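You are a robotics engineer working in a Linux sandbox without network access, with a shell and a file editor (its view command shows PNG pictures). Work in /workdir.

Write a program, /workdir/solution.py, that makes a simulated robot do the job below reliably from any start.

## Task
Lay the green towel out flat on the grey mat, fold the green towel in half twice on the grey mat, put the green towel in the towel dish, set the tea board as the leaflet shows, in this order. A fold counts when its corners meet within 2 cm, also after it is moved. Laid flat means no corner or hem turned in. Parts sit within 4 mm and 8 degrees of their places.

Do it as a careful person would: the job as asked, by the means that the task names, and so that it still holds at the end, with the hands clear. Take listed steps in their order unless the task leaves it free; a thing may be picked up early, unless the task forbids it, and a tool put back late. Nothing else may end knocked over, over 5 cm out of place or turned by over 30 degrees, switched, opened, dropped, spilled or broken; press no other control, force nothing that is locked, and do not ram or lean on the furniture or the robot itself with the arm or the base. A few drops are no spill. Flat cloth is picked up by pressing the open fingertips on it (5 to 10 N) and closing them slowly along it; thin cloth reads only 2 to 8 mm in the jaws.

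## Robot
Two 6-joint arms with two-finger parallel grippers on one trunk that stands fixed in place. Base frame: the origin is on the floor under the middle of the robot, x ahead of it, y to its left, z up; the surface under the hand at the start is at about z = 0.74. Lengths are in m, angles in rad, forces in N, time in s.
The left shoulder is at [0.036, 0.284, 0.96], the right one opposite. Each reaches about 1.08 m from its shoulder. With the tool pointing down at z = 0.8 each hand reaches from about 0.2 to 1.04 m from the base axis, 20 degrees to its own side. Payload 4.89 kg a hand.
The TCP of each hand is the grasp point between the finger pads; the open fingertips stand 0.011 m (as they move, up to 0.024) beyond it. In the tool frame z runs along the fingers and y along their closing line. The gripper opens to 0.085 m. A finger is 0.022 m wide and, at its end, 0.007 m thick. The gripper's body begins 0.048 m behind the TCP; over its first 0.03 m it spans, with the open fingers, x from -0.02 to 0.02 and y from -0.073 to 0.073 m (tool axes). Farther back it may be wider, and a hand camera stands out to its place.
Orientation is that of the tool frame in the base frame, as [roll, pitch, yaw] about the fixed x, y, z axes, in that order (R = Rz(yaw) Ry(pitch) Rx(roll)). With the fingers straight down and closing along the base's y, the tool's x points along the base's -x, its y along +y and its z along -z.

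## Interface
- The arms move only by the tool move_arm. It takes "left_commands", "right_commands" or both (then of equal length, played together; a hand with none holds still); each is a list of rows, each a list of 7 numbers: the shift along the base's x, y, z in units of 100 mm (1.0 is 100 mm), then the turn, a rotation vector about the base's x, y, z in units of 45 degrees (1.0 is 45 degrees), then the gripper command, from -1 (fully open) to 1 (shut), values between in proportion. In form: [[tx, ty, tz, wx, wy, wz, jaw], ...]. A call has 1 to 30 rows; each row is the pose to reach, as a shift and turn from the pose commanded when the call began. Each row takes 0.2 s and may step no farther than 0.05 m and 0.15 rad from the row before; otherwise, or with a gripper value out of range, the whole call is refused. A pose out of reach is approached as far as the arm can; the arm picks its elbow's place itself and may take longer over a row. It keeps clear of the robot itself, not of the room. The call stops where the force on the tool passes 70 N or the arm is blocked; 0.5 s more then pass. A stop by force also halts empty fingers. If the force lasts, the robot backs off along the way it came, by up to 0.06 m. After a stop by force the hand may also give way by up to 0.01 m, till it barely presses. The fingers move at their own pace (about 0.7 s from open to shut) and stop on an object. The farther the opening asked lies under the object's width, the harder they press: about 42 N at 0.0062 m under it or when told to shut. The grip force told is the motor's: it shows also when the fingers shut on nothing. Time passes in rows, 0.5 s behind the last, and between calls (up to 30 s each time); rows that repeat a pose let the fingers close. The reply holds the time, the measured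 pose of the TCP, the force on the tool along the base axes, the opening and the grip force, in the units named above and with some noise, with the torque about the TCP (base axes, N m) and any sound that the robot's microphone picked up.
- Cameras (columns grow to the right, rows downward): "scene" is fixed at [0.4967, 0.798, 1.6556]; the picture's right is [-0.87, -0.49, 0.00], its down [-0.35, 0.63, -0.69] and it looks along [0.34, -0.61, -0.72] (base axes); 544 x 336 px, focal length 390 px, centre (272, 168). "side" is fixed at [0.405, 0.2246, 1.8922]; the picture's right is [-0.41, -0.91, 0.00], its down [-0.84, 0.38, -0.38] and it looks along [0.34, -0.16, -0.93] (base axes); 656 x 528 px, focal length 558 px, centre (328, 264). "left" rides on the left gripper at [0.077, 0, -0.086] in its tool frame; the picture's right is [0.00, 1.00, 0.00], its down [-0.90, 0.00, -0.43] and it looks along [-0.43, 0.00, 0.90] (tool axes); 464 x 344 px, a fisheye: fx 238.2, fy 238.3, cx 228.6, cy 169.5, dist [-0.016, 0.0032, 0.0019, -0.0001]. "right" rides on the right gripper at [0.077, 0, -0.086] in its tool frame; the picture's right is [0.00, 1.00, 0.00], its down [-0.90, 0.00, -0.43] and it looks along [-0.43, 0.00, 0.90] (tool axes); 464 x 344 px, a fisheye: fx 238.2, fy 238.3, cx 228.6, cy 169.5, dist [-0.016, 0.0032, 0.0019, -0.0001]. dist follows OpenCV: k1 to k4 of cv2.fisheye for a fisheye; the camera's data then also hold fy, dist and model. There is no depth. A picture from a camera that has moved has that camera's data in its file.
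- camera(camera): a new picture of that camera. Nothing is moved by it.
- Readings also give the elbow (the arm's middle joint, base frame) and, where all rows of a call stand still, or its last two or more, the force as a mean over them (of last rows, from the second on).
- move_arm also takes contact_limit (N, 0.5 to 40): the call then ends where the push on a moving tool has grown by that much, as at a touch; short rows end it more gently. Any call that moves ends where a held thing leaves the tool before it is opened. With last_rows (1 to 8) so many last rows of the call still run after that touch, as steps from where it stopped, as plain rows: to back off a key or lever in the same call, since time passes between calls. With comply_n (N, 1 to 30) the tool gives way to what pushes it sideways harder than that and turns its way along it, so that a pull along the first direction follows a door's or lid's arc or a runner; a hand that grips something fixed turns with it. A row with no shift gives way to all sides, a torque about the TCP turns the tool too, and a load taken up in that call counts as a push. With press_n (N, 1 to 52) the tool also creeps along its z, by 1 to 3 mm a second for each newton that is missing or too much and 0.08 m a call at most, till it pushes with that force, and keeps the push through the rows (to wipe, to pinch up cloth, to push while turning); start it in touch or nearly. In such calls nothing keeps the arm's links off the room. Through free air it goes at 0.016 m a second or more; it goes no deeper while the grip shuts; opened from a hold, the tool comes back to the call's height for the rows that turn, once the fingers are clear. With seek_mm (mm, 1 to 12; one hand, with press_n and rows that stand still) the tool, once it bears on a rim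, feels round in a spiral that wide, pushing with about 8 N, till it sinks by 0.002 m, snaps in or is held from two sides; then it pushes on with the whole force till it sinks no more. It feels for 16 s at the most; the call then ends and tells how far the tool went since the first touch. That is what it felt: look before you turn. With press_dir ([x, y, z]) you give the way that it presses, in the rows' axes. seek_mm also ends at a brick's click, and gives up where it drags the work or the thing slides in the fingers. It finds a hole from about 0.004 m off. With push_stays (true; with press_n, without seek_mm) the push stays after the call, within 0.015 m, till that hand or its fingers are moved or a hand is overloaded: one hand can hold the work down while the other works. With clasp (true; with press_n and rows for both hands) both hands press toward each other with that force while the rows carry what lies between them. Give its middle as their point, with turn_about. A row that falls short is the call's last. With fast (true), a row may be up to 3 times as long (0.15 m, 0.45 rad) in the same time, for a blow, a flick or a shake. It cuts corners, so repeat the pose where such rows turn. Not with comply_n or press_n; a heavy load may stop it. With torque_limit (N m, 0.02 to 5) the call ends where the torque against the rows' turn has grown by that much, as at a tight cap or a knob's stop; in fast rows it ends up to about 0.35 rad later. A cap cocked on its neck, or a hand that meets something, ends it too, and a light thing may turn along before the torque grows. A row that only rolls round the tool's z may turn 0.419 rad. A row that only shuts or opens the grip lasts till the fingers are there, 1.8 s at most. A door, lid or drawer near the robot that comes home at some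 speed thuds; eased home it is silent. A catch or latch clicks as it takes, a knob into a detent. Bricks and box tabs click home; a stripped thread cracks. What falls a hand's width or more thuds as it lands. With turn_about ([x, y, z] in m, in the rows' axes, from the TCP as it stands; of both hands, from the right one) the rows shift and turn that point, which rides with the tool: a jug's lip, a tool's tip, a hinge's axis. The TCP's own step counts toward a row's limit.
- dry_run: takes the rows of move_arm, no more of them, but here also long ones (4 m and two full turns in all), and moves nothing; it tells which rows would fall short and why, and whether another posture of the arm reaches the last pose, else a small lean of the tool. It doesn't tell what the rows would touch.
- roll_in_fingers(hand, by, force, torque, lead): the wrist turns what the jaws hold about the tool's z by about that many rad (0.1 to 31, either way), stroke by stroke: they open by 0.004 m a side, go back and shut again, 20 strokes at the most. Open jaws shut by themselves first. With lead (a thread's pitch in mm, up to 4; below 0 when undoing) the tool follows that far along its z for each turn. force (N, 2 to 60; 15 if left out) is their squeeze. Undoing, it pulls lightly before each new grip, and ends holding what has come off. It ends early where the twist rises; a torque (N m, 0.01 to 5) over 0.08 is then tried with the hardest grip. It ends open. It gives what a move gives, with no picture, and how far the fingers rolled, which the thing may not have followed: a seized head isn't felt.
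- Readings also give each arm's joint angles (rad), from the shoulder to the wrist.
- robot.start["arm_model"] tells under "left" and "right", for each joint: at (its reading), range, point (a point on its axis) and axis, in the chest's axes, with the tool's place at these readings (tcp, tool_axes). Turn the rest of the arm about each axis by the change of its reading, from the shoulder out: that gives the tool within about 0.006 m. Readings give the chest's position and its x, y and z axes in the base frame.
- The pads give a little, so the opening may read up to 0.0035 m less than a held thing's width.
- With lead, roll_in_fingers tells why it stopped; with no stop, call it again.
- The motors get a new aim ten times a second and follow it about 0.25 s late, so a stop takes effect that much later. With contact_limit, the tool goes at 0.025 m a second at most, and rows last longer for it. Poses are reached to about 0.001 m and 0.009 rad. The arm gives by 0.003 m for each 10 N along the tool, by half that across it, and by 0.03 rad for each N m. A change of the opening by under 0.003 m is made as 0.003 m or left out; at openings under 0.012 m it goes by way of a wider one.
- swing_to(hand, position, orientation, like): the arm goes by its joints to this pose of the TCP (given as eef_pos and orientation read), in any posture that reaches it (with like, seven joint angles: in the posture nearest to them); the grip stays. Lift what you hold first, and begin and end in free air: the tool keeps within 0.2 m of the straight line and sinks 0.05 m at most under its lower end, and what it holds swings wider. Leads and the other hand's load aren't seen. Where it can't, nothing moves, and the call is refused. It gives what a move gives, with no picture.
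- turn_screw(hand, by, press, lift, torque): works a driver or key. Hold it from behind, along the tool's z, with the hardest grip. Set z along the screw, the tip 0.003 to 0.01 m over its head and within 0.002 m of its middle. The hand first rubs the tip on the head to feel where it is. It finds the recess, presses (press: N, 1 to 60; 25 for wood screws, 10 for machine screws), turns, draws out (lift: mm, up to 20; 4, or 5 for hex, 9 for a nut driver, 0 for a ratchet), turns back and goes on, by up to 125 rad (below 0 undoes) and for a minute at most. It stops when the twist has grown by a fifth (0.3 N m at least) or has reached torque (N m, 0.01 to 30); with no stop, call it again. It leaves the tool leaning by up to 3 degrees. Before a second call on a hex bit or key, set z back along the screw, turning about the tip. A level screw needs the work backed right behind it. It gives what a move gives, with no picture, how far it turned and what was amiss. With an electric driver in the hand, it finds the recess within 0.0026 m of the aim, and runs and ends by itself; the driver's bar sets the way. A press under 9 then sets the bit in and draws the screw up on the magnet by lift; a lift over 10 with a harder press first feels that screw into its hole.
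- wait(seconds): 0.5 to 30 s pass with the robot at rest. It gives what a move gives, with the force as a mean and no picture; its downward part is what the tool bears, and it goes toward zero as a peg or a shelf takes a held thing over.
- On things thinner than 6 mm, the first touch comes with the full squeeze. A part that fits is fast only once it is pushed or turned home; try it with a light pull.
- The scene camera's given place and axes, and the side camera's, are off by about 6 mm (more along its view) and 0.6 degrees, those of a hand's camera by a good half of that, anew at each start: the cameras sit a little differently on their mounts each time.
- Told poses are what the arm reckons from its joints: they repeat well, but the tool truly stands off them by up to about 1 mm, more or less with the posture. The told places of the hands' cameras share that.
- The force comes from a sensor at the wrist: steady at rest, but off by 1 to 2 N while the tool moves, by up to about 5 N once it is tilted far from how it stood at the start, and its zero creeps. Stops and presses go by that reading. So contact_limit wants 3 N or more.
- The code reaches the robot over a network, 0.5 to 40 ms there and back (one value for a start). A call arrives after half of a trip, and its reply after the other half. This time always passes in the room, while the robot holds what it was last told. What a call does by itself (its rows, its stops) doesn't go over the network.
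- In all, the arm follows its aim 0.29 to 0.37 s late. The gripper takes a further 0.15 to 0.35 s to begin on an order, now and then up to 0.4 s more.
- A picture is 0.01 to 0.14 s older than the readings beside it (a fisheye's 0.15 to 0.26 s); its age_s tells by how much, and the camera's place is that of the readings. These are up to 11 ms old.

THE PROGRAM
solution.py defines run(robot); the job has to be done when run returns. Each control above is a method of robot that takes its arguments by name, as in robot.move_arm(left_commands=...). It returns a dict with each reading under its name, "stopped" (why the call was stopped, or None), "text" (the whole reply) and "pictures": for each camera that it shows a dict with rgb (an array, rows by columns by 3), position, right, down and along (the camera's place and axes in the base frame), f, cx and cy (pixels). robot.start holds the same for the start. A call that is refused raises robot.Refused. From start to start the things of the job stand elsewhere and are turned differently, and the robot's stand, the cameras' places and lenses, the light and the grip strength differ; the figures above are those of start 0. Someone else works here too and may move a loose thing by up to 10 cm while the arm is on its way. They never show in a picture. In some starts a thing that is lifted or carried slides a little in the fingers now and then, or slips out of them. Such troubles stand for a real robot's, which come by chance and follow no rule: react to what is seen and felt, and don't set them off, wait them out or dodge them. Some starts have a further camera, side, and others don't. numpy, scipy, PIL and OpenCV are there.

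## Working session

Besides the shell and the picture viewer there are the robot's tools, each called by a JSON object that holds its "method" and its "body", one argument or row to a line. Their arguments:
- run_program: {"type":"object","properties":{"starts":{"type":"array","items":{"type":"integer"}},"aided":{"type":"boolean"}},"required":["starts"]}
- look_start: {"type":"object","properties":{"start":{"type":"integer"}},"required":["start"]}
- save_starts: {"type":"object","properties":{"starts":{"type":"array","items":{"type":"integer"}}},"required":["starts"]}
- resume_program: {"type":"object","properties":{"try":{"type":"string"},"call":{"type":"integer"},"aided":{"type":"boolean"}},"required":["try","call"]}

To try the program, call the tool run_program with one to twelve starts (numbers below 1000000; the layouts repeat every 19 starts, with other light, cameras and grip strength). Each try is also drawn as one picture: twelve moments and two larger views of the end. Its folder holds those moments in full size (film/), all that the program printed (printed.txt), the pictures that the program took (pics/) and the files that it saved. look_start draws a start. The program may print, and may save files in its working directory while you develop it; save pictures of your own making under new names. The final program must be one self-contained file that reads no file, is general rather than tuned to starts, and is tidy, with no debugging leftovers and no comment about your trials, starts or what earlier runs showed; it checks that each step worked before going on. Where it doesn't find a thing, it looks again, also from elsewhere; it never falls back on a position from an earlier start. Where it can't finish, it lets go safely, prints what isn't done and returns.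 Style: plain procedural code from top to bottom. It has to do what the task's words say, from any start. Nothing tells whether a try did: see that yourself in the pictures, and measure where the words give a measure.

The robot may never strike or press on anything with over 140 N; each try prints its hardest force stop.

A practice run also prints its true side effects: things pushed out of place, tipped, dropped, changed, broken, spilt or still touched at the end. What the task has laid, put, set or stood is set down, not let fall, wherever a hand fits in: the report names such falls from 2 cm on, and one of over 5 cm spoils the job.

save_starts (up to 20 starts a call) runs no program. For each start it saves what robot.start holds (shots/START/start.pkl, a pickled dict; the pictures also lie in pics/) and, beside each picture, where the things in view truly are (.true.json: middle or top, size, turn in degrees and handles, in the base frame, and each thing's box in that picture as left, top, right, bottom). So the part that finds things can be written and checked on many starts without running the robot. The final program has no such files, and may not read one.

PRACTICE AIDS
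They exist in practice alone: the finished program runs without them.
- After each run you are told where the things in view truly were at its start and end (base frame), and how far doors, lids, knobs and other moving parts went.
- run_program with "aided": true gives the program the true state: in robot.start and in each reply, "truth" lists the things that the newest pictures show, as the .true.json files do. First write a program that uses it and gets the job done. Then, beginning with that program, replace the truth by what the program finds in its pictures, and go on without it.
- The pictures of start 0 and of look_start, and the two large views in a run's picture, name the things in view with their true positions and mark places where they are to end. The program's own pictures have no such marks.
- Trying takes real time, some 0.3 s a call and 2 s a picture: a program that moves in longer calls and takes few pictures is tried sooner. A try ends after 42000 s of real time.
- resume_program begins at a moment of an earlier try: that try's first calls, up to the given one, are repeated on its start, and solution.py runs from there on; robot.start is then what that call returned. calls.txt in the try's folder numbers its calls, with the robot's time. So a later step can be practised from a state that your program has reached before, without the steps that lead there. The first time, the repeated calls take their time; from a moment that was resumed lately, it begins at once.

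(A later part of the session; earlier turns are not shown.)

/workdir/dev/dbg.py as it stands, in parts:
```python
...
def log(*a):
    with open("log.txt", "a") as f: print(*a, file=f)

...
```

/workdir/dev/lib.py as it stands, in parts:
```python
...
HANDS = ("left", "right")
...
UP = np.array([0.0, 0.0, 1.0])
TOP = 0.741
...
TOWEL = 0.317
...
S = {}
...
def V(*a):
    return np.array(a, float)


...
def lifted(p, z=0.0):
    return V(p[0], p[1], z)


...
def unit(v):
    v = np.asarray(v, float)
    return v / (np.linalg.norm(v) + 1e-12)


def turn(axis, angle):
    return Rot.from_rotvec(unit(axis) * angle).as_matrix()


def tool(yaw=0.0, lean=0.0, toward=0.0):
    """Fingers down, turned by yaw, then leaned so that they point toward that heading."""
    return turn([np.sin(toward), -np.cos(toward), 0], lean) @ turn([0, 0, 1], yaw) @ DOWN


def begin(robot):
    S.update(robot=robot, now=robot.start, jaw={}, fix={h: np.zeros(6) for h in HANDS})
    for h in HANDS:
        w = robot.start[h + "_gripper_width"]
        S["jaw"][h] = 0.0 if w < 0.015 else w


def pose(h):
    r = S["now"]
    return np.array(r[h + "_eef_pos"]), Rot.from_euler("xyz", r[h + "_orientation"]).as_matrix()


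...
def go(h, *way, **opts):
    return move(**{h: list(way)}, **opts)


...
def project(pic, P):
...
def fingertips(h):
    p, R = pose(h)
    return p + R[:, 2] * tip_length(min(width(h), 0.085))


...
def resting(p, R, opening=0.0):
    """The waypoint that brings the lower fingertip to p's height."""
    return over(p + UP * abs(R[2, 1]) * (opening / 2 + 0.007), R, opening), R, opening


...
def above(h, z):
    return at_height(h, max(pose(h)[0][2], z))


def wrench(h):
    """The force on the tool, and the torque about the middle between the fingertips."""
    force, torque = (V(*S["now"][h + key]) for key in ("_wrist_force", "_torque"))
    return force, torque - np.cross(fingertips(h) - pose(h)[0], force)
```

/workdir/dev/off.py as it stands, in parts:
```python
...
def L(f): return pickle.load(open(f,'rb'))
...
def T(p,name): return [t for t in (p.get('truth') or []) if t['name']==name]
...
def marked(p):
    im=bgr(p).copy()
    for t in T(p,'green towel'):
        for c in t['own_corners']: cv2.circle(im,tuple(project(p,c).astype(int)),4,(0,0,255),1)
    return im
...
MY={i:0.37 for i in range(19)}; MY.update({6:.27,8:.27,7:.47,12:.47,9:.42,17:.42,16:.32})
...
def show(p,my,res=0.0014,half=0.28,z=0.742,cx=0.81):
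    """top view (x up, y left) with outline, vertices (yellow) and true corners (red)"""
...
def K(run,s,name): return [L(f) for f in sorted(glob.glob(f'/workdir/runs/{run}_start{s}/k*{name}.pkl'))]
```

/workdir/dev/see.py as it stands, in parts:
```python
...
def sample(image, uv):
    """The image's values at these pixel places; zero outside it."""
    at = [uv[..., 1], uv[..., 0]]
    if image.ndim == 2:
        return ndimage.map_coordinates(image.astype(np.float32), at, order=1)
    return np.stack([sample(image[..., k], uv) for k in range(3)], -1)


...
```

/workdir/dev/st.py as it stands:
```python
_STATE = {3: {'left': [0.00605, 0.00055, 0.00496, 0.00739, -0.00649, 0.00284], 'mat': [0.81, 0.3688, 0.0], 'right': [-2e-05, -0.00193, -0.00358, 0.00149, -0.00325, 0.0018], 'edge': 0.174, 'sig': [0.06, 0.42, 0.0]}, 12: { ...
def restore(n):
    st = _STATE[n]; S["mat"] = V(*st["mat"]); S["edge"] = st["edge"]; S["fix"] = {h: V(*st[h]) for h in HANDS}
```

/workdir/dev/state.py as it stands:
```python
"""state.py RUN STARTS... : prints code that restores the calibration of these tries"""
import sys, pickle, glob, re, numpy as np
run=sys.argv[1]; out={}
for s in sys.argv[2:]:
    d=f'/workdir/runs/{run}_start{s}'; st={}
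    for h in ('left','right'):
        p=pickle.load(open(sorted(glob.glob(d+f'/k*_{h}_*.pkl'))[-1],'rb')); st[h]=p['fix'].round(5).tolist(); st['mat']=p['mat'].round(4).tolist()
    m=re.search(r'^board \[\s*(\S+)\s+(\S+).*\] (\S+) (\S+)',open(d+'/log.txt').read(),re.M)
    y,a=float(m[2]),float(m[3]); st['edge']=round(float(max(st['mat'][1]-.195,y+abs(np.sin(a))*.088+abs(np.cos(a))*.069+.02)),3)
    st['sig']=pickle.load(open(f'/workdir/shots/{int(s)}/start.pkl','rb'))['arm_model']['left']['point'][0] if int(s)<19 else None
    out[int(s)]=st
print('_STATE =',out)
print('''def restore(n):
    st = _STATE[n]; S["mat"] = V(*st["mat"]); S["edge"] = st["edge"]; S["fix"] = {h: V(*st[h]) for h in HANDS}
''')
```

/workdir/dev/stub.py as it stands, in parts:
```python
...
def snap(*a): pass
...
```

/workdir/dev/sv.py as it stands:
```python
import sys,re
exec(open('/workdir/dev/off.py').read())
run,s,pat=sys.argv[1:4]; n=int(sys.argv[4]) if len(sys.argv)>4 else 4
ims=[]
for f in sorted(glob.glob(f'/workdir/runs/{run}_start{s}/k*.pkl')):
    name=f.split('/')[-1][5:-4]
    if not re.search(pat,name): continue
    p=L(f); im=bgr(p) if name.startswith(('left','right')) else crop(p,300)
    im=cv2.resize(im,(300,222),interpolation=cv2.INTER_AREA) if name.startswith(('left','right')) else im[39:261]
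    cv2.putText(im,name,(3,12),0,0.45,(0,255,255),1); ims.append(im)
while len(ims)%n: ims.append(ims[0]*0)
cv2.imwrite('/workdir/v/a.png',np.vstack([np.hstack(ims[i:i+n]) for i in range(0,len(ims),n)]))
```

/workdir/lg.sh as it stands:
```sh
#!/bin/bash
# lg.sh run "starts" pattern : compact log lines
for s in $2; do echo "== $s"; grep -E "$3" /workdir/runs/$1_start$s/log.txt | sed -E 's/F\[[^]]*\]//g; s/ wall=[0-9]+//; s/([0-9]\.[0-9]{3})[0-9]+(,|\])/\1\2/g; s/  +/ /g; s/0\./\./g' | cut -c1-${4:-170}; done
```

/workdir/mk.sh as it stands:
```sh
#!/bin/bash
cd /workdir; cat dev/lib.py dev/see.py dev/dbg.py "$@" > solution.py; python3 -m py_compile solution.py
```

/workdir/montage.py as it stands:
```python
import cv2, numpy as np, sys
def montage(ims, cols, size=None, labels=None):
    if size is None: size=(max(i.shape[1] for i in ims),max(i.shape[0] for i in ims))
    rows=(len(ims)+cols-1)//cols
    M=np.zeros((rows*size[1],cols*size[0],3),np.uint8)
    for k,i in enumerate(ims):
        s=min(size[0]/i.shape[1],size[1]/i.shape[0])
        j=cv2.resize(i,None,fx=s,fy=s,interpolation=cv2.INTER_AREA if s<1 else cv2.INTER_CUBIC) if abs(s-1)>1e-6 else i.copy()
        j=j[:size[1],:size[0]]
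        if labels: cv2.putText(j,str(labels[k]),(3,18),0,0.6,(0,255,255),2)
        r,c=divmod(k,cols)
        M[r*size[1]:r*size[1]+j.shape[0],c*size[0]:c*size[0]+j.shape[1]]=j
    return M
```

```bash
cd /workdir; ./lg.sh 034 "0 2 6 11" "  walk|FLAT" | head -60; ./lg.sh 034 "7 16" "TIP|RESULT|heap |corner|STOP|TROUBLE" 150 | cut -c1-150 | tail -32; rm -f v/a.png; python3 - <<'E'
exec(open('/workdir/dev/off.py').read())
ims=[show(K('034',s,'walk')[0],MY[s],res=0.002) for s in (0,1,2,3,4,5,6,9,10,11)]
cv2.imwrite('v/a.png',np.vstack([np.hstack(ims[:5]),np.hstack(ims[5:])]))
E
```

```text
== 0
 walk 1 lag .197 .149 hem .315 [ .055 -.003 . ]
 walk 1 lag .188 .149 hem .314 [ .055 -.003 . ]
 walk 1 lag .185 .149 hem .314 [ .055 -.003 . ]
 walk 1 lag .176 .152 hem .311 [ .053 -.003 . ]
 walk 1 lag .172 .153 hem .311 [ .047 -.002 . ]
 walk 1 lag .163 .153 hem .310 [ .039 -.002 . ]
 walk 1 lag .156 .154 hem .309 [ .03 -.001 . ]
 walk 2 lag .150 .153 hem .309 [.031 .017 . ]
 walk 1 lag .150 .148 hem .313 [ .03 -.002 . ]
 walk 2 lag .140 .149 hem .313 [.037 .02 . ]
 walk 1 lag .141 .136 hem .316 [ .033 -.002 . ]
 walk 2 lag .128 .138 hem .315 [.038 .018 . ]
FLAT .266 .100 blunt .060 [-.141 .083 . ] .62
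== 2
 walk 1 lag .224 .161 hem .304 [ .055 -.003 . ]
 walk 1 lag .218 .161 hem .303 [ .055 -.003 . ]
 walk 1 lag .213 .161 hem .302 [ .055 -.003 . ]
 walk 1 lag .206 .161 hem .300 [ .055 -.003 . ]
 walk 1 lag .204 .161 hem .301 [ .055 -.003 . ]
 walk 1 lag .204 .161 hem .301 [ .055 -.003 . ]
 walk 1 lag .196 .162 hem .300 [ .055 -.003 . ]
 walk 1 lag .191 .162 hem .300 [ .055 -.003 . ]
 walk 1 lag .183 .164 hem .301 [ .047 -.002 . ]
 walk 1 lag .174 .168 hem .305 [ .034 -.002 . ]
 walk 2 lag .155 .172 hem .308 [.045 .025 . ]
 walk 2 lag .154 .165 hem .309 [.039 .021 . ]
FLAT .194 .091 blunt .051 [-.132 .078 . ] .04
== 6
 walk 1 lag .189 .153 hem .310 [ .055 -.01 . ]
 walk 1 lag .175 .153 hem .309 [ .05 -.009 . ]
 walk 1 lag .167 .155 hem .309 [ .04 -.007 . ]
 walk 1 lag .161 .156 hem .308 [ .033 -.005 . ]
 walk 2 lag .151 .157 hem .309 [.034 .015 . ]
 walk 1 lag .154 .149 hem .311 [ .033 -.008 . ]
 walk 2 lag .137 .148 hem .311 [.039 .016 . ]
 walk 2 lag .138 .141 hem .311 [.03 .012 . ]
 walk 1 lag .136 .113 hem .310 [ .051 -.021 . ]
 walk 1 lag .127 .112 hem .310 [ .043 -.017 . ]
 walk 2 lag .109 .110 hem .311 [.029 .009 . ]
 walk 1 lag .109 .091 hem .310 [ .046 -.017 . ]
FLAT .186 .138 blunt .027 [-.027 -.107 . ] .01
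== 11
 walk 1 lag .184 .152 hem .296 [ .055 -.022 . ]
 walk 1 lag .187 .151 hem .314 [ .055 -.013 . ]
 walk 1 lag .178 .153 hem .313 [ .053 -.013 . ]
 walk 1 lag .169 .154 hem .314 [ .042 -.01 . ]
 walk 1 lag .158 .155 hem .313 [ .031 -.005 . ]
 walk 2 lag .150 .157 hem .314 [.035 .014 . ]
 walk 1 lag .151 .146 hem .315 [ .033 -.007 . ]
 walk 2 lag .122 .145 hem .313 [.051 .023 . ]
 walk 2 lag .121 .140 hem .312 [.047 .021 . ]
 walk 2 lag .117 .125 hem .306 [.036 .013 . ]
 walk 1 lag .119 .109 hem .309 [ .037 -.011 . ]
 walk 2 lag .071 .094 hem .310 [.052 .028 . ]
FLAT .177 .068 blunt .037 [-.042 .09 . ] .1
== 7
 towel heap open .31 own [[.97, -.043, .741], [1.022, -.169, .741], [.902, -.136, .789], [.889, -.007, .741]] top .806 spread .210 k7
heap [ .85951338 -.07261171 .741 ] .05063595560468859
 towel heap open .31 own [[.97, -.043, .741], [1.022, -.169, .741], [.902, -.136, .789], [.889, -.007, .741]] top .806 spread .210 k8
heap [ .86451338 -.06861171 .741 ] .006403124237432941
STOPPED t=51.7 stopped in row 3 (right hand): the held thing left the tool; | l [.509, .619, 1.121] w=.0852 | r [.867, -.074, .863] w=.0
TROUBLE stopped in row 3 (right hand): the held thing left the tool; the commanded pose is now the measured one
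== 16
 towel heap open .29 own [[.99, -.205, .741], [1.004, -.342, .744], [.908, -.29, .789], [.9, -.186, .741]] top .803 spread .188 k7
heap [ .85235668 -.26279254 .741 ] .06673080248281142
 towel heap open .29 own [[.99, -.205, .741], [1.004, -.342, .744], [.908, -.29, .789], [.9, -.186, .741]] top .803 spread .188 k8
heap [ .85435668 -.26579254 .741 ] .0036055512754639926
RESULT 0 {'r': .0023}
TIP l [.782 .08 1.097] len .259 [.004 .009 .002] lowest 1.095
corner t=63.3 | l [.778, .082, 1.103] w=.0017 | r [.740, .099, 1.361] w=.0023
TIP r [.728 .339 1.117] len .372 [ .061 .113 -.015] lowest 1.132
corner t=83.4 | l [.680, .201, 1.499] w=.0017 | r [.725, .336, 1.125] w=.0
TIP r [.722 .333 1.118] len .372 [ .054 .107 -.014] lowest 1.132
corner t=98.9 | l [.680, .201, 1.499] w=.0017 | r [.718, .330, 1.124] w=.0
TIP r [.717 .327 1.115] len .375 [ .049 .101 -.017] lowest 1.132
corner t=114.5 | l [.68, .201, 1.499] w=.0017 | r [.713, .324, 1.122] w=.0
TIP r [.723 .336 1.119] len .371 [ .056 .109 -.013] lowest 1.132
corner t=13.2 | l [.680, .201, 1.499] w=.0017 | r [.719, .333, 1.126] w=.0
TROUBLE no corner of the hanging towel could be caught
```

View /workdir/v/a.png

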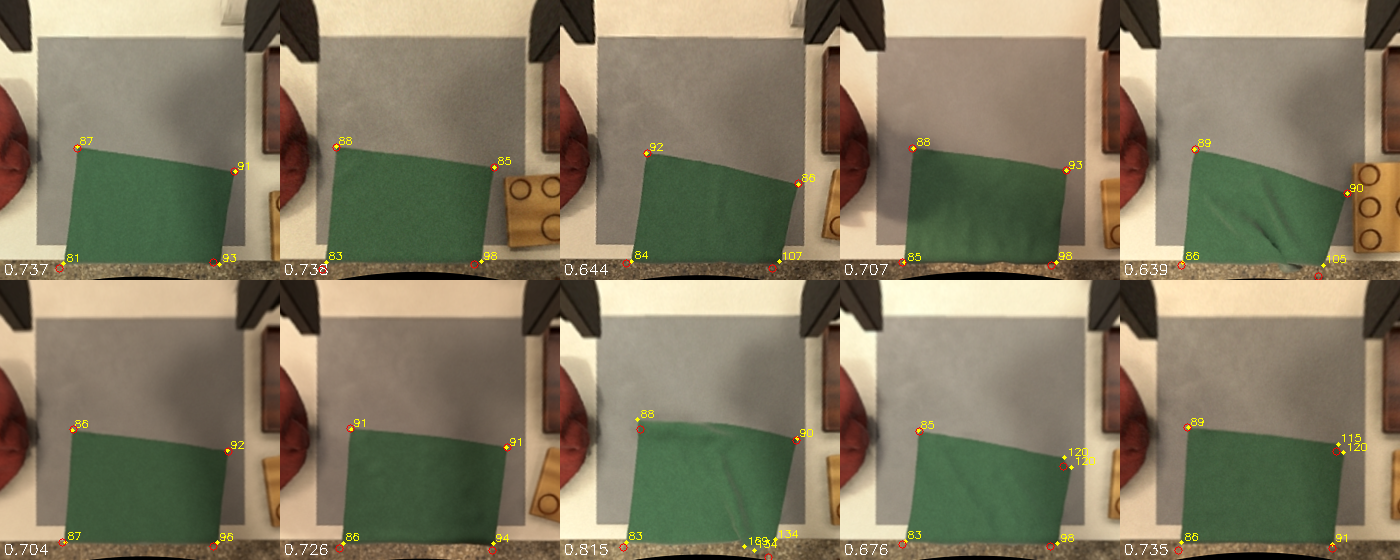

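```bash
cd /workdir; grep -n "camera" runs/034_start0/calls.txt | sed -n '18,26p' | cut -c1-100; sed -i 's/^    st = _STATE\[n\]; /    st = _STATE[n]; S["front"] = st["mat"][0] - 0.243; S["lane"] = max(st["mat"][1] - 0.01, st["edge"] + TOWEL \/ 2); /' dev/state.py; python3 dev/state.py 034 0 1 2 3 4 5 6 9 10 11 > dev/st.py; tail -2 dev/st.py | cut -c1-200; grep -E "laid t|walk open" runs/034_start0/log.txt | head -2 | cut -c1-200; sed -n '66,74p' runs/034_start0/calls.txt | cut -c1-80
```

```text
53:53 101.1 s camera
61:61 121.9 s camera
70:70 146.8 s camera
72:72 151.5 s camera
77:77 162.7 s camera
83:83 176.3 s camera
89:89 189.8 s camera
95:95 203.3 s camera
101:101 216.7 s camera
    st = _STATE[n]; S["front"] = st["mat"][0] - 0.243; S["lane"] = max(st["mat"][1] - 0.01, st["edge"] + TOWEL / 2); S["mat"] = V(*st["mat"]); S["edge"] = st["edge"]; S["fix"] = {h: V(*st[h]) for h in

laid t=151.5 wall=559  | l [0.5153, 0.5107, 0.7458] F[1.5, 0.5, 0.9] w=0.0026 | r [0.5151, 0.2209, 0.7409] F[0.0, 1.6, 1.1] w=0.0016
   towel walk open 0.69 own [[0.749, 0.182, 0.742], [0.795, 0.496, 0.747], [0.554, 0.531, 0.658], [0.567, 0.225, 0.611]] top 0.747 spread 0.409 k22
66 137.7 s move_arm
67 141.4 s move_arm
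68 144.1 s move_arm
69 146.8 s move_arm
70 146.8 s camera
71 151.5 s move_arm
72 151.5 s camera
73 153.8 s move_arm
74 155.3 s move_arm
```

```bash
cd /workdir; sed -i 's/^    st = _STATE\[n\]; S\["front"\]/    st = _STATE[n]; S["front"]/' dev/state.py; for s in 0 2 3 6 9 10; do echo == $s; grep -E "towel (sheet|laid|walk)" runs/034_start$s/log.txt | head -3 | sed -E 's/ top.*//; s/0\./\./g' | cut -c1-150; done; rm -f v/a.png; python3 dev/sv.py 034 16 "hang|missed" 5
```

```text
== 0
   towel sheet open .13 own [[.795, .211, .777], [.82, .526, .775], [.838, .526, 1.035], [.822, .213, 1.069]]
   towel laid open .85 own [[.75, .182, .742], [.796, .496, .747], [.544, .526, .731], [.519, .215, .742]]
   towel walk open .69 own [[.749, .182, .742], [.795, .496, .747], [.554, .531, .658], [.567, .225, .611]]
== 2
   towel sheet open .14 own [[.838, .5, 1.036], [.812, .513, .772], [.747, .209, .773], [.795, .195, 1.078]]
   towel laid open .77 own [[.543, .499, .723], [.787, .477, .742], [.723, .173, .742], [.497, .205, .767]]
   towel walk open .63 own [[.565, .519, .648], [.785, .477, .742], [.724, .173, .742], [.554, .227, .591]]
== 3
   towel sheet open .14 own [[.82, .532, .772], [.795, .22, .779], [.825, .211, 1.072], [.843, .518, 1.041]]
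   towel laid open .83 own [[.796, .506, .742], [.75, .197, .743], [.523, .211, .742], [.545, .518, .733]]
   towel walk open .69 own [[.795, .507, .742], [.75, .197, .743], [.56, .229, .615], [.567, .527, .657]]
== 6
   towel sheet open .13 own [[.811, .435, .772], [.839, .427, 1.034], [.829, .117, 1.069], [.78, .124, .777]]
   towel laid open .86 own [[.796, .411, .742], [.544, .427, .729], [.525, .115, .736], [.757, .097, .742]]
   towel walk open .7 own [[.795, .411, .742], [.553, .432, .654], [.551, .127, .622], [.757, .097, .742]]
== 9
   towel sheet open .12 own [[.79, .547, .742], [.828, .571, 1.045], [.812, .261, 1.071], [.856, .243, .776]]
   towel laid open .88 own [[.792, .539, .742], [.531, .571, .727], [.511, .265, .752], [.772, .228, .744]]
   towel walk open .76 own [[.792, .539, .742], [.556, .574, .695], [.536, .283, .652], [.771, .228, .744]]
== 10
   towel sheet open .16 own [[.803, .526, .772], [.839, .52, 1.032], [.833, .21, 1.075], [.775, .229, .799]]
   towel laid open .79 own [[.791, .492, .747], [.547, .518, .727], [.529, .207, .74], [.719, .205, .742]]
   towel walk open .65 own [[.789, .492, .743], [.562, .527, .649], [.557, .23, .599], [.719, .205, .742]]
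```

View /workdir/v/a.png

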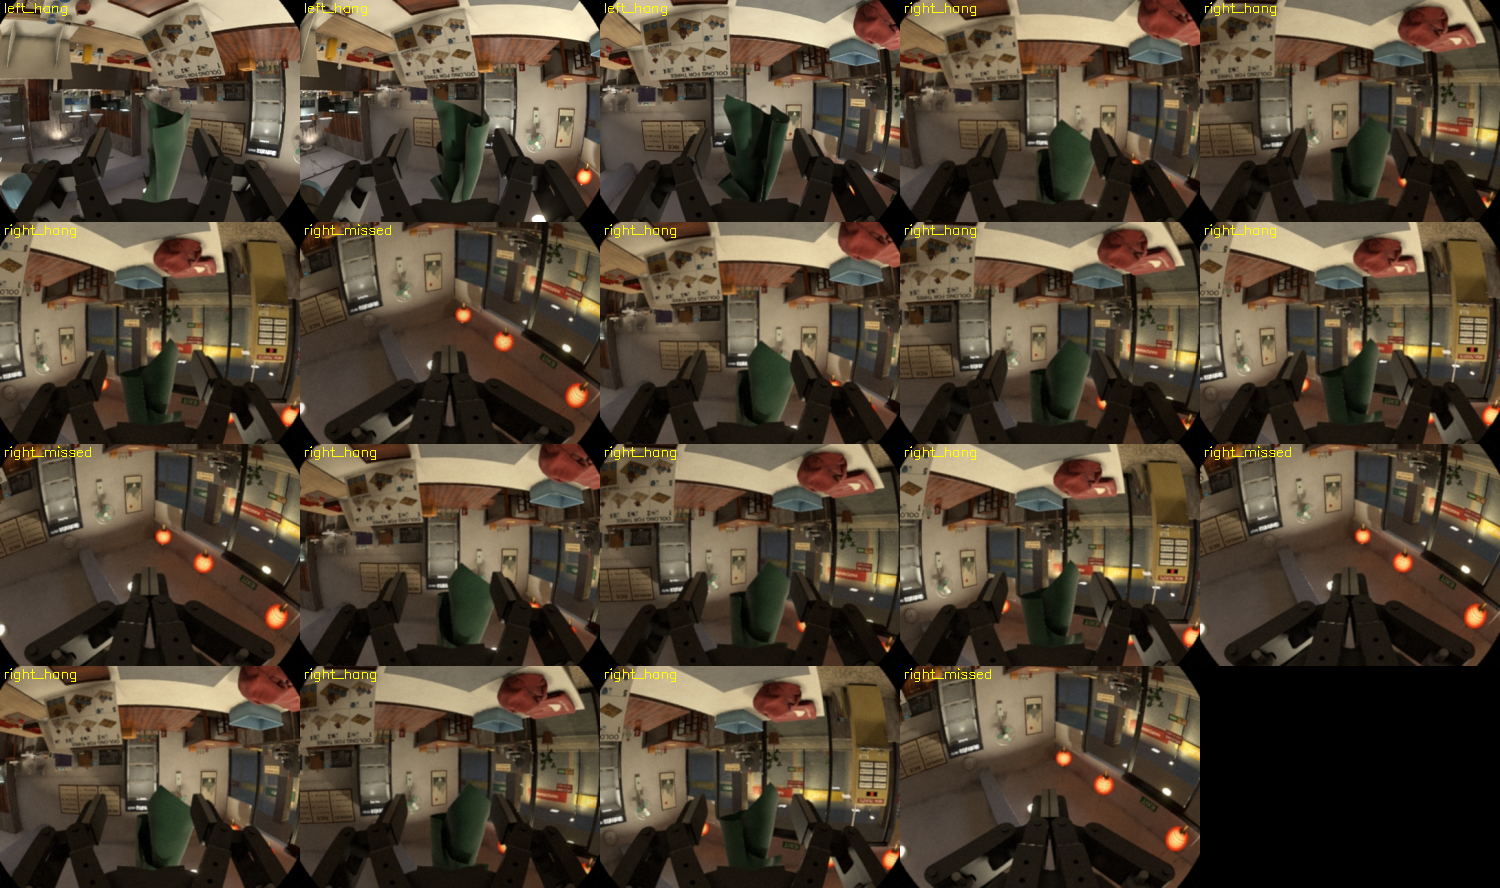

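```bash
cd /workdir; python3 - <<'E'
s=open('dev/state.py').read()
s=s.replace('''st = _STATE[n]; S["front"] = st["mat"][0] - 0.243; S["lane"] = max(st["mat"][1] - 0.01, st["edge"] + TOWEL / 2); ''','''st = _STATE[n]; S["front"] = st["mat"][0] - 0.243; S["lane"] = max(st["mat"][1] - 0.01, st["edge"] + TOWEL / 2); ''')
E
cat > dev/e14.py <<'E'

def run(robot):
    begin(robot)
    restore(0)
    cam = "side" if "side" in robot.start["pictures"] else "scene"
    try:
        snap("left", "a")
        for force, step, tilt, w in ((4, .005, 0, 0), (4, .025, 0, 0), (8, .025, 0, 0), (8, .005, 0, 0), (2.5, .012, 0, 0), (16, .025, 0, 0), (4, .005, 0.5, 0), (4, .005, -0.5, 0), (6, .008, 0, 0.04), (4, .005, 0, 0)):
            res = []
            for k, side in ((0, -1), (1, 1)):
                o = S["own"].copy()
                start = lifted(o[k] - [0.045, side * (0.025 + w / 2), 0], TOP)
                R = turn([0, 1, 0], tilt) @ tool(-np.pi / 2 if w == 0 else 0)
                down = dict(press_n=force, press_dir=[0, 0, -1])
                go("left", *[resting(start + z * UP, R, w) for z in (0.05, 0.012)])
                go("left", resting(start + 0.004 * UP, R, w), step=0.008)
                go("left", (None,), hold=3, **down)
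                F0 = wrench("left")[0].round(1)
                go("left", (pose("left")[0] + [0.025, 0, 0],), step=step, hold=2, **down)
                F = wrench("left")[0].round(1)
                z = fingertips("left")[2]
                go("left", above("left", 0.9))
                snap("left", "a")
                res.append("%d (F0 %.1f F %.1f,%.1f z%.4f)" % ((S["own"] - o)[k, 0] * 1000, F0[2], F[0], F[2], z))
            log("TEST", force, step, tilt, w, *res, S["own"][:2, 0])
    except Trouble as e:
        log("TROUBLE", e); print("trouble", e)
E
./mk.sh dev/fl.py dev/st.py dev/e14.py
```

```text
(no output)
```

{"method": "resume_program", "body": {
  "try": "034_start0",
  "call": 77,
  "aided": true
}}

```text
start 0: the program ran to its end; ended at 329 s after 121 calls; force stops 0; side effects: none; picture: runs/035_start0/film.png
truly, at the start (base frame, m): green towel middle [0.973, -0.197, 0.758], its own corners [[0.983, -0.15, 0.741], [1.053, -0.249, 0.766], [0.984, -0.303, 0.741], [0.864, -0.089, 0.741]], 32% lying open; grey mat top [0.81, 0.37, 0.741], turned -90.0 degrees; towel dish top [0.885, 0.027, 0.744], turned -90.0 degrees; tea board middle [0.643, 0.024, 0.75], turned 92.0 degrees; clay teapot middle [0.761, -0.162, 0.766], turned -94.0 degrees; tea strainer middle [0.716, -0.289, 0.759], turned -172.0 degrees; teapot lid middle [0.779, -0.257, 0.756], turned -94.0 degrees; tasting cup middle [0.653, -0.111, 0.757], turned 87.0 degrees; tasting cup middle [0.642, -0.185, 0.757], turned -84.0 degrees; tasting cup middle [0.64, -0.26, 0.757], turned -64.0 degrees; leaflet middle [0.57, -0.447, 0.873], turned 0.0 degrees; brown sugar jar middle [0.605, -0.605, 0.807], turned 0.0 degrees; syrup stand middle [0.77,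 -0.65, 0.764], turned 0.0 degrees; pump collar middle [0.495, -0.63, 0.755], turned 0.0 degrees; honey jar middle [0.935, -0.605, 0.807], turned 0.0 degrees
truly, at the end (base frame, m): green towel middle [0.719, 0.362, 0.742], its own corners [[0.851, 0.183, 0.742], [0.905, 0.487, 0.746], [0.594, 0.542, 0.743], [0.552, 0.232, 0.715]], 99% lying open; grey mat top [0.81, 0.37, 0.741], turned -90.0 degrees; towel dish top [0.885, 0.027, 0.744], turned -90.0 degrees; tea board middle [0.643, 0.024, 0.75], turned 92.0 degrees; clay teapot middle [0.761, -0.162, 0.766], turned -94.0 degrees; tea strainer middle [0.716, -0.289, 0.759], turned -172.0 degrees; teapot lid middle [0.779, -0.257, 0.756], turned -94.0 degrees; tasting cup middle [0.653, -0.111, 0.757], turned 87.0 degrees; tasting cup middle [0.642, -0.185, 0.757], turned -84.0 degrees; tasting cup middle [0.64, -0.26, 0.757], turned -64.0 degrees; red staff t-shirt middle [0.787, 0.693, 0.786], its own corners (two of the hem, then the upper outer ends) [[0.829, 0.792, 0.742], [0.811, 0.76, 0.741], [0.747, 0.79, 0.77], [0.761, 0.79, 0.744]], the middle of its top edge [0.765, 0.635, 0.818], 12% lying open; towel dish middle [0.885, 0.027, 0.75], turned -90.0 degrees
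```

```bash
cd /workdir; grep -E "TEST|TROU" runs/035_start0/log.txt
```

```text
TEST 4 0.005 0 0 5 (F0 1.9 F -1.0,3.2 z0.7422) 1 (F0 4.6 F -2.1,3.1 z0.7423) [0.754 0.796]
TEST 4 0.025 0 0 3 (F0 1.5 F -0.8,3.1 z0.7422) 9 (F0 3.6 F -3.1,6.5 z0.7419) [0.757 0.805]
TEST 8 0.025 0 0 11 (F0 7.1 F -7.9,18.2 z0.7420) 11 (F0 9.2 F -2.2,5.2 z0.7421) [0.765 0.816]
TEST 8 0.005 0 0 4 (F0 7.7 F -2.0,5.4 z0.7424) 16 (F0 9.9 F -4.5,8.9 z0.7419) [0.766 0.832]
TEST 2.5 0.012 0 0 5 (F0 0.8 F -1.5,2.6 z0.7422) 1 (F0 1.0 F -1.2,2.4 z0.7424) [0.771 0.833]
TEST 16 0.025 0 0 19 (F0 16.0 F -5.2,9.7 z0.7421) 22 (F0 17.8 F -6.8,15.0 z0.7418) [0.787 0.854]
TEST 4 0.005 0.5 0 19 (F0 6.6 F -4.7,4.0 z0.7440) 18 (F0 4.5 F -5.6,4.9 z0.7439) [0.804 0.871]
TEST 4 0.005 -0.5 0 17 (F0 1.2 F -1.6,3.4 z0.7442) 10 (F0 1.1 F -1.7,3.6 z0.7437) [0.821 0.881]
TEST 6 0.008 0 0.04 21 (F0 7.2 F -4.7,6.0 z0.7422) 16 (F0 6.4 F -3.9,4.6 z0.7422) [0.841 0.897]
TEST 4 0.005 0 0 10 (F0 3.4 F -1.6,3.8 z0.7423) 8 (F0 4.3 F -2.9,4.6 z0.7423) [0.851 0.905]
```

```bash
cd /workdir
sed -i 's/for force, step, tilt, w in .*/for force, step, tilt, w in ((9, .01, -0.5, 0), (9, .01, -0.5, 0.04), (12, .01, 0, 0.04), (9, .01, -0.25, 0), (14, .02, -0.5, 0)):/' dev/e14.py; ./mk.sh dev/fl.py dev/st.py dev/e14.py
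```

```text
(no output)
```

{"method": "resume_program", "body": {
  "try": "034_start0",
  "call": 77,
  "aided": true
}}

```text
start 0: the program ran to its end; ended at 244 s after 61 calls; force stops 0; side effects: none; picture: runs/036_start0/film.png
truly, at the start (base frame, m): green towel middle [0.973, -0.197, 0.758], its own corners [[0.983, -0.15, 0.741], [1.053, -0.249, 0.766], [0.984, -0.303, 0.741], [0.864, -0.089, 0.741]], 32% lying open; grey mat top [0.81, 0.37, 0.741], turned -90.0 degrees; towel dish top [0.885, 0.027, 0.744], turned -90.0 degrees; tea board middle [0.643, 0.024, 0.75], turned 92.0 degrees; clay teapot middle [0.761, -0.162, 0.766], turned -94.0 degrees; tea strainer middle [0.716, -0.289, 0.759], turned -172.0 degrees; teapot lid middle [0.779, -0.257, 0.756], turned -94.0 degrees; tasting cup middle [0.653, -0.111, 0.757], turned 87.0 degrees; tasting cup middle [0.642, -0.185, 0.757], turned -84.0 degrees; tasting cup middle [0.64, -0.26, 0.757], turned -64.0 degrees; leaflet middle [0.57, -0.447, 0.873], turned 0.0 degrees; brown sugar jar middle [0.605, -0.605, 0.807], turned 0.0 degrees; syrup stand middle [0.77, -0.65, 0.764], turned 0.0 degrees; pump collar middle [0.495, -0.63, 0.755], turned 0.0 degrees; honey jar middle [0.935, -0.605, 0.807], turned 0.0 degrees
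truly, at the end (base frame, m): green towel middle [0.716, 0.364, 0.742], its own corners [[0.849, 0.192, 0.742], [0.9, 0.489, 0.746], [0.59, 0.542, 0.743], [0.553, 0.232, 0.713]], 97% lying open; grey mat top [0.81, 0.37, 0.741], turned -90.0 degrees; towel dish top [0.885, 0.027, 0.744], turned -90.0 degrees; tea board middle [0.643, 0.024, 0.75], turned 92.0 degrees; clay teapot middle [0.761, -0.162, 0.766], turned -94.0 degrees; tea strainer middle [0.716, -0.289, 0.759], turned -172.0 degrees; teapot lid middle [0.779, -0.257, 0.756], turned -94.0 degrees; tasting cup middle [0.653, -0.111, 0.757], turned 87.0 degrees; tasting cup middle [0.642, -0.185, 0.757], turned -84.0 degrees; tasting cup middle [0.64, -0.26, 0.757], turned -64.0 degrees; red staff t-shirt middle [0.787, 0.693, 0.786], its own corners (two of the hem, then the upper outer ends) [[0.829, 0.792, 0.742], [0.811, 0.76, 0.741], [0.747, 0.79, 0.77], [0.761, 0.79, 0.744]], the middle of its top edge [0.765, 0.635, 0.818], 12% lying open; towel dish middle [0.885, 0.027, 0.75], turned -90.0 degrees
```

```bash
cd /workdir; grep -E "TEST|TROU" $(ls -d runs/*_start0 | tail -1)/log.txt
rm -f v/a.png; python3 - <<'E'
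exec(open('/workdir/dev/off.py').read())
pics=K('034',16,'right_hang')[:3]
ims=[]
for pic in pics:
    rgb = cv2.GaussianBlur(pic["rgb"].astype(np.float32), (0, 0), 0.8)
    r, g, b = np.moveaxis(rgb / np.median((rgb + 1) / (rgb[..., 1:2] + 1), (0, 1)), -1, 0)
    green = np.minimum(2 * g - r - b, 2 * np.minimum(g - r, g - b) + 0.05 * g) > 0.05 * g + 0.25
    green = ndimage.binary_dilation(ndimage.binary_closing(green, np.ones((5, 5))), iterations=2)
    im=marked(pic); im[green&~ndimage.binary_erosion(green)]=(0,255,255); cv2.circle(im,tuple(project(pic,V(.728,.339,1.117)).astype(int)),4,(255,0,255),1); ims.append(im)
cv2.imwrite('v/a.png',np.hstack(ims))
E
```

```text
TEST 9 0.01 -0.5 0 22 (F0 22.1 F -3.9,7.9 z0.7438) 22 (F0 3.4 F -4.9,9.1 z0.7439) [0.766 0.816]
TEST 9 0.01 -0.5 0.04 19 (F0 8.7 F -2.6,7.9 z0.7470) 19 (F0 8.9 F -5.3,10.2 z0.7463) [0.786 0.833]
TEST 12 0.01 0 0.04 24 (F0 11.1 F -8.3,12.1 z0.7421) 23 (F0 11.4 F -8.7,11.1 z0.7421) [0.809 0.856]
TEST 9 0.01 -0.25 0 20 (F0 10.9 F -5.3,9.1 z0.7428) 22 (F0 10.5 F -5.1,8.2 z0.7430) [0.829 0.878]
TEST 14 0.02 -0.5 0 21 (F0 6.6 F -8.5,13.2 z0.7436) 22 (F0 7.0 F -8.2,13.5 z0.7438) [0.849 0.9  ]
```

View /workdir/v/a.png

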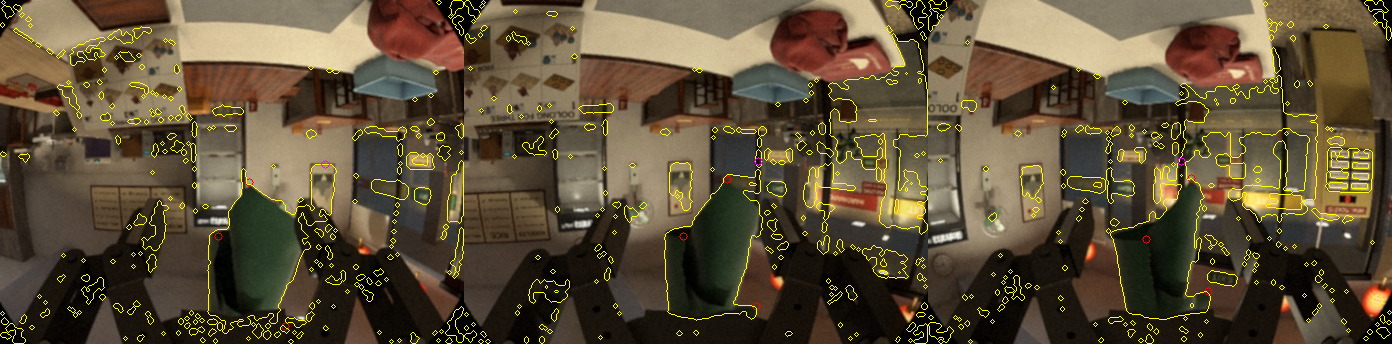

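```bash
cd /workdir
cat > dev/evtip.py <<'E'
exec(open('/workdir/dev/off.py').read())
import os
def sets():
    for d in sorted(glob.glob('/workdir/runs/0*_start*')):
        if int(d.split('/')[-1][:3]) < 25: continue
        fs=sorted(glob.glob(d+'/k*_hang.pkl'))
        for i in range(0,len(fs)-2,3):
            pics=[L(f) for f in fs[i:i+3]]; h=fs[i].split('_')[-2]; o=HANDS[h=='left']
            t=T(pics[-1],'green towel')
            if not t: continue
            p,R=pics[-1]['tcp'][o]
            yield d.split('/')[-1]+h[0]+str(i//3),pics,p+R[:,2]*0.024,np.array(t[0]['own_corners'])
def score(fn):
    E=[]
    for name,pics,top,own in SETS:
        tip=fn(pics,top)
        if tip is None: E.append(1); print(name,'none'); continue
        e=tip-own[np.argmin(np.linalg.norm(own-tip,axis=1))]; E.append(np.linalg.norm(e))
        if E[-1]>0.02: print(name,e.round(3),'lowest',(own[:,2].min()-tip[2]).round(3))
    print(len(E),np.percentile(E,[50,80,90,95]).round(4))
SETS=list(sets())
E
python3 - <<'E'
exec(open('/workdir/dev/evtip.py').read())
# colour statistics inside the towel, just above the lowest corner, and in the background
for name,pics,top,own in SETS[::5]:
    low=own[np.argmin(own[:,2])]; pic=pics[1]
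    rgb=cv2.GaussianBlur(pic["rgb"].astype(np.float32),(0,0),1.5); wb=np.median((rgb+1)/(rgb[...,1:2]+1),(0,1))
    print(name,wb.round(2),[sample(rgb,project(pic,low+unit(top-low)*d)[None])[0].round().astype(int).tolist() for d in (0.015,0.04,0.08)])
score(hanging_tip)
E
```

```text
025_start0l0 [1.07 1.   0.84] [[73, 68, 50], [44, 50, 37], [63, 90, 61]]
025_start12r1 [1.21 1.   0.75] [[35, 36, 23], [34, 36, 23], [30, 32, 20]]
025_start3l0 [1.21 1.   0.8 ] [[30, 43, 27], [13, 20, 9], [13, 19, 9]]
025_start5r1 [1.19 1.   0.79] [[20, 25, 15], [17, 22, 13], [21, 27, 16]]
025_start8r1 [1.2  1.   0.77] [[23, 31, 17], [21, 28, 16], [16, 19, 8]]
032_start19r2 [1.19 1.   0.77] [[43, 42, 30], [37, 38, 26], [32, 35, 22]]
032_start23l0 [1.15 1.   0.83] [[75, 71, 60], [83, 78, 62], [67, 85, 60]]
032_start25r1 [1.14 1.   0.79] [[15, 22, 12], [11, 17, 8], [8, 13, 5]]
032_start28l0 [1.15 1.   0.83] [[132, 121, 105], [127, 116, 104], [92, 80, 62]]
032_start35r1 [1.16 1.   0.74] [[23, 35, 21], [24, 38, 23], [10, 17, 7]]
034_start1r1 [1.23 1.   0.71] [[49, 58, 37], [55, 66, 43], [30, 40, 23]]
034_start16l0 [1.13 1.   0.82] [[72, 79, 61], [118, 105, 88], [96, 78, 57]]
034_start2l0 [1.19 1.   0.78] [[22, 32, 18], [16, 23, 11], [12, 19, 8]]
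034_start4r1 [1.18 1.   0.77] [[31, 44, 27], [27, 39, 23], [19, 28, 15]]
034_start9l0 [1.14 1.   0.81] [[127, 118, 97], [117, 99, 81], [94, 78, 59]]
025_start0r1 [-0.002  0.007  0.023] lowest -0.023
032_start19l0 [ 0.068 -0.03   0.002] lowest -0.002
032_start28r1 [ 0.022  0.011 -0.002] lowest 0.002
032_start35r1 [0.022 0.023 0.001] lowest -0.001
034_start0l0 [ 0.057 -0.024  0.002] lowest -0.002
034_start16r1 [ 0.062  0.114 -0.015] lowest 0.015
034_start16r2 [ 0.053  0.105 -0.014] lowest 0.014
034_start16r3 [ 0.05   0.103 -0.017] lowest 0.017
034_start16r4 [ 0.056  0.109 -0.013] lowest 0.013
034_start2r1 [0.02  0.02  0.014] lowest -0.014
72 [0.0085 0.0145 0.0304 0.093 ]
```

```bash
cd /workdir; cat > /tmp/t.py <<'E'
exec(open('/workdir/dev/evtip.py').read())
def make(strong,grow,dil,blur=1.0,wbp=1.0):
    def fn(pics, top):
        ticks = np.arange(-0.15, 0.15, 0.004)
        grid = top + np.stack(np.meshgrid(ticks, ticks, -np.arange(0.04, 0.5, 0.004), indexing="ij"), -1)
        solid = np.ones(grid.shape[:3], bool)
        for pic in pics:
            rgb = cv2.GaussianBlur(pic["rgb"].astype(np.float32), (0, 0), blur)
            r, g, b = np.moveaxis(rgb / np.median((rgb + 1) / (rgb[..., 1:2] + 1), (0, 1))**wbp, -1, 0)
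            weak = np.minimum(2 * g - r - b, 2 * np.minimum(g - r, g - b) + 0.05 * g) > 0.05 * g + 0.25
            sure = ndimage.binary_opening((2*g-r-b > strong*g+1)&(g>r)&(g>b), np.ones((3,3)))
            green = ndimage.binary_dilation(sure, iterations=grow, mask=weak)
            green = ndimage.binary_dilation(ndimage.binary_closing(green, np.ones((5, 5))), iterations=dil)
            solid[solid] = sample(green, project(pic, grid[solid])) > 0.4
        labels, count = ndimage.label(solid, np.ones((3, 3, 3)))
        sizes = np.bincount(labels.ravel())[1:]
        if not count or sizes.max() < 150:
            return None
        points = grid[np.isin(labels, 1 + np.flatnonzero(sizes > 0.1 * sizes.max()))]
        low = points[np.argsort(points[:, 2])[:3]].mean(0)
        return lifted(points[(points[:, 2] < low[2] + 0.011) & (np.linalg.norm(points - low, axis=1) < 0.03)].mean(0), low[2])
    return fn
for a in ((0.25,4,2),(0.35,6,2),(0.2,2,2)):
    print('--',a); score(make(*a))
E
time python3 /tmp/t.py
```

```text
-- (0.25, 4, 2)
025_start0l0 [-0.023 -0.007  0.032] lowest -0.032
025_start0r1 [-0.016 -0.004  0.031] lowest -0.031
025_start12r1 [0.004 0.009 0.036] lowest -0.036
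025_start16l0 [-0.017  0.023  0.015] lowest -0.015
025_start2l0 [ 0.021 -0.015  0.016] lowest -0.016
025_start4l0 [0.019 0.007 0.019] lowest -0.019
025_start4r1 [0.019 0.006 0.019] lowest -0.019
025_start8l0 [ 0.011 -0.007  0.02 ] lowest -0.02
032_start19r2 [0.023 0.005 0.044] lowest -0.044
032_start23l0 [ 0.013 -0.017  0.021] lowest -0.021
032_start24l0 [-0.007 -0.003  0.033] lowest -0.033
032_start26r1 [-0.001  0.013  0.031] lowest -0.031
032_start27l0 [0.036 0.004 0.013] lowest -0.013
032_start28l0 [0.054 0.019 0.015] lowest -0.015
032_start28r1 [-0.01  -0.022  0.046] lowest -0.046
032_start35l0 [ 0.007 -0.014  0.018] lowest -0.018
032_start35r1 [0.025 0.023 0.004] lowest -0.004
034_start0r2 [-0.009  0.01   0.026] lowest -0.026
034_start1r1 [-0.02  -0.009  0.017] lowest -0.017
034_start10r1 [ 0.002 -0.011  0.037] lowest -0.037
034_start16l0 [0.006 0.026 0.013] lowest -0.013
034_start2r1 [0.01  0.035 0.038] lowest -0.038
034_start5r1 [0.008 0.018 0.024] lowest -0.024
034_start6r1 [ 0.006 -0.01   0.02 ] lowest -0.02
034_start9l0 [-0.017 -0.046  0.01 ] lowest -0.015
034_start9r1 [0.028 0.021 0.013] lowest -0.013
72 [0.0134 0.0319 0.0382 0.0498]
-- (0.35, 6, 2)
025_start0l0 [-0.011 -0.017  0.04 ] lowest -0.04
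025_start0r1 [-0.013  0.004  0.039] lowest -0.039
025_start12r1 [0.003 0.011 0.036] lowest -0.036
025_start16l0 [-0.017  0.025  0.016] lowest -0.016
025_start2l0 [ 0.014 -0.009  0.016] lowest -0.016
025_start2r1 [0.015 0.005 0.015] lowest -0.015
025_start4l0 [0.019 0.007 0.019] lowest -0.019
025_start4r1 [ 0.004 -0.028  0.043] lowest -0.043
025_start6l0 [ 0.023 -0.016  0.017] lowest -0.017
025_start8l0 [ 0.013 -0.008  0.02 ] lowest -0.02
032_start19r2 [-0.018  0.013  0.048] lowest -0.048
032_start23l0 [ 0.009 -0.018  0.025] lowest -0.025
032_start24l0 [-0.008 -0.001  0.036] lowest -0.036
032_start26r1 [-0.047  0.018  0.063] lowest -0.063
032_start27l0 [0.029 0.014 0.019] lowest -0.019
032_start28l0 [-0.022  0.042  0.017] lowest -0.017
032_start28r1 [ 0.008 -0.015  0.059] lowest -0.059
032_start35l0 [ 0.012 -0.017  0.018] lowest -0.018
032_start35r1 [0.025 0.023 0.004] lowest -0.004
034_start0l0 [ 0.026 -0.015  0.016] lowest -0.016
034_start0r2 [-0.015  0.017  0.038] lowest -0.038
034_start1l0 [0.031 0.019 0.029] lowest -0.029
034_start1r1 [-0.052 -0.016 -0.074] lowest -0.073
034_start10r1 [-0.018 -0.046  0.061] lowest -0.061
034_start16l0 [0.02  0.014 0.013] lowest -0.013
034_start2r1 [-0.022 -0.036  0.066] lowest -0.066
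034_start3r1 [-0.005  0.01   0.027] lowest -0.027
034_start5r1 [0.007 0.021 0.03 ] lowest -0.03
034_start6l0 [0.033 0.022 0.009] lowest -0.009
034_start6r1 [ 0.008 -0.011  0.024] lowest -0.024
034_start9l0 [0.018 0.034 0.015] lowest -0.015
034_start9r1 [ 0.016 -0.035  0.059] lowest -0.059
72 [0.018  0.0397 0.0513 0.0736]
-- (0.2, 2, 2)
025_start0r1 [-0.011  0.001  0.031] lowest -0.031
025_start12r1 [-0.004  0.008  0.036] lowest -0.036
025_start16l0 [-0.009  0.02   0.016] lowest -0.016
025_start4l0 [0.009 0.016 0.019] lowest -0.019
032_start19r2 [0.008 0.005 0.028] lowest -0.028
032_start23l0 [ 0.012 -0.016  0.021] lowest -0.021
032_start24l0 [-0.008 -0.004  0.029] lowest -0.029
032_start26r1 [0.001 0.011 0.031] lowest -0.031
032_start27l0 [0.021 0.003 0.015] lowest -0.015
032_start28l0 [0.005 0.027 0.015] lowest -0.015
032_start35r1 [0.025 0.023 0.004] lowest -0.004
034_start0r2 [-0.007  0.011  0.022] lowest -0.022
034_start1r1 [-0.02  -0.013  0.017] lowest -0.017
034_start10r1 [-0.001 -0.013  0.037] lowest -0.037
034_start16l0 [0.014 0.015 0.013] lowest -0.013
034_start2r1 [-0.003  0.014  0.034] lowest -0.034
034_start5r1 [0.008 0.014 0.018] lowest -0.018
034_start6r1 [ 0.008 -0.007  0.018] lowest -0.018
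034_start9l0 [0.013 0.038 0.015] lowest -0.015
034_start9r1 [0.032 0.016 0.016] lowest -0.016
72 [0.0129 0.0264 0.0326 0.0366]
real	0m37.196s
user	1m5.909s
sys	0m2.913s
```

```bash
cd /workdir; cat > /tmp/t.py <<'E'
exec(open('/workdir/dev/evtip.py').read())
def make(strong,grow,views):
    def fn(pics, top):
        ticks = np.arange(-0.15, 0.15, 0.004)
        grid = top + np.stack(np.meshgrid(ticks, ticks, -np.arange(0.04, 0.5, 0.004), indexing="ij"), -1)
        solid = np.ones(grid.shape[:3], bool); votes=np.zeros(grid.shape[:3])
        for pic in pics:
            rgb = cv2.GaussianBlur(pic["rgb"].astype(np.float32), (0, 0), 0.8)
            r, g, b = np.moveaxis(rgb / np.median((rgb + 1) / (rgb[..., 1:2] + 1), (0, 1)), -1, 0)
            green = np.minimum(2 * g - r - b, 2 * np.minimum(g - r, g - b) + 0.05 * g) > 0.05 * g + 0.25
            sure = ndimage.binary_opening(green & (2*g-r-b > strong*g+1), np.ones((3,3)))
            green = ndimage.binary_dilation(ndimage.binary_closing(green, np.ones((5, 5))), iterations=2)
            uv=project(pic, grid[solid])
            votes[solid]+=sample(sure,uv)
            solid[solid] = sample(green, uv) > 0.4
        labels, count = ndimage.label(solid&(votes>views), np.ones((3, 3, 3)))
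        sizes = np.bincount(labels.ravel())[1:]
        if not count or sizes.max() < 100:
            return None
        core=np.isin(labels, 1 + np.flatnonzero(sizes > 0.1 * sizes.max()))
        points = grid[ndimage.binary_dilation(core, np.ones((3,3,3)), grow, solid)]
        low = points[np.argsort(points[:, 2])[:3]].mean(0)
        return lifted(points[(points[:, 2] < low[2] + 0.011) & (np.linalg.norm(points - low, axis=1) < 0.03)].mean(0), low[2])
    return fn
for a in ((0.2,10,2.5),(0.25,12,2.5)):
    print('--',a); score(make(*a))
E
time python3 /tmp/t.py
```

```text
-- (0.2, 10, 2.5)
025_start0r1 [-0.002  0.007  0.023] lowest -0.023
032_start19l0 [ 0.072 -0.031  0.002] lowest -0.002
032_start28r1 [ 0.022  0.011 -0.002] lowest 0.002
032_start35l0 [ 0.015 -0.009  0.01 ] lowest -0.01
032_start35r1 [0.022 0.023 0.001] lowest -0.001
034_start0l0 [ 0.057 -0.024  0.002] lowest -0.002
034_start2r1 [0.02  0.02  0.014] lowest -0.014
72 [0.008  0.0133 0.0179 0.0277]
-- (0.25, 12, 2.5)
025_start0r1 [-0.002  0.007  0.023] lowest -0.023
032_start19l0 [ 0.073 -0.032  0.002] lowest -0.002
032_start35r1 [0.021 0.022 0.001] lowest -0.001
034_start0l0 [ 0.057 -0.024  0.002] lowest -0.002
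034_start2r1 [0.019 0.018 0.014] lowest -0.014
72 [0.008  0.0135 0.0181 0.0264]
real	0m29.255s
user	0m53.527s
sys	0m2.106s
```

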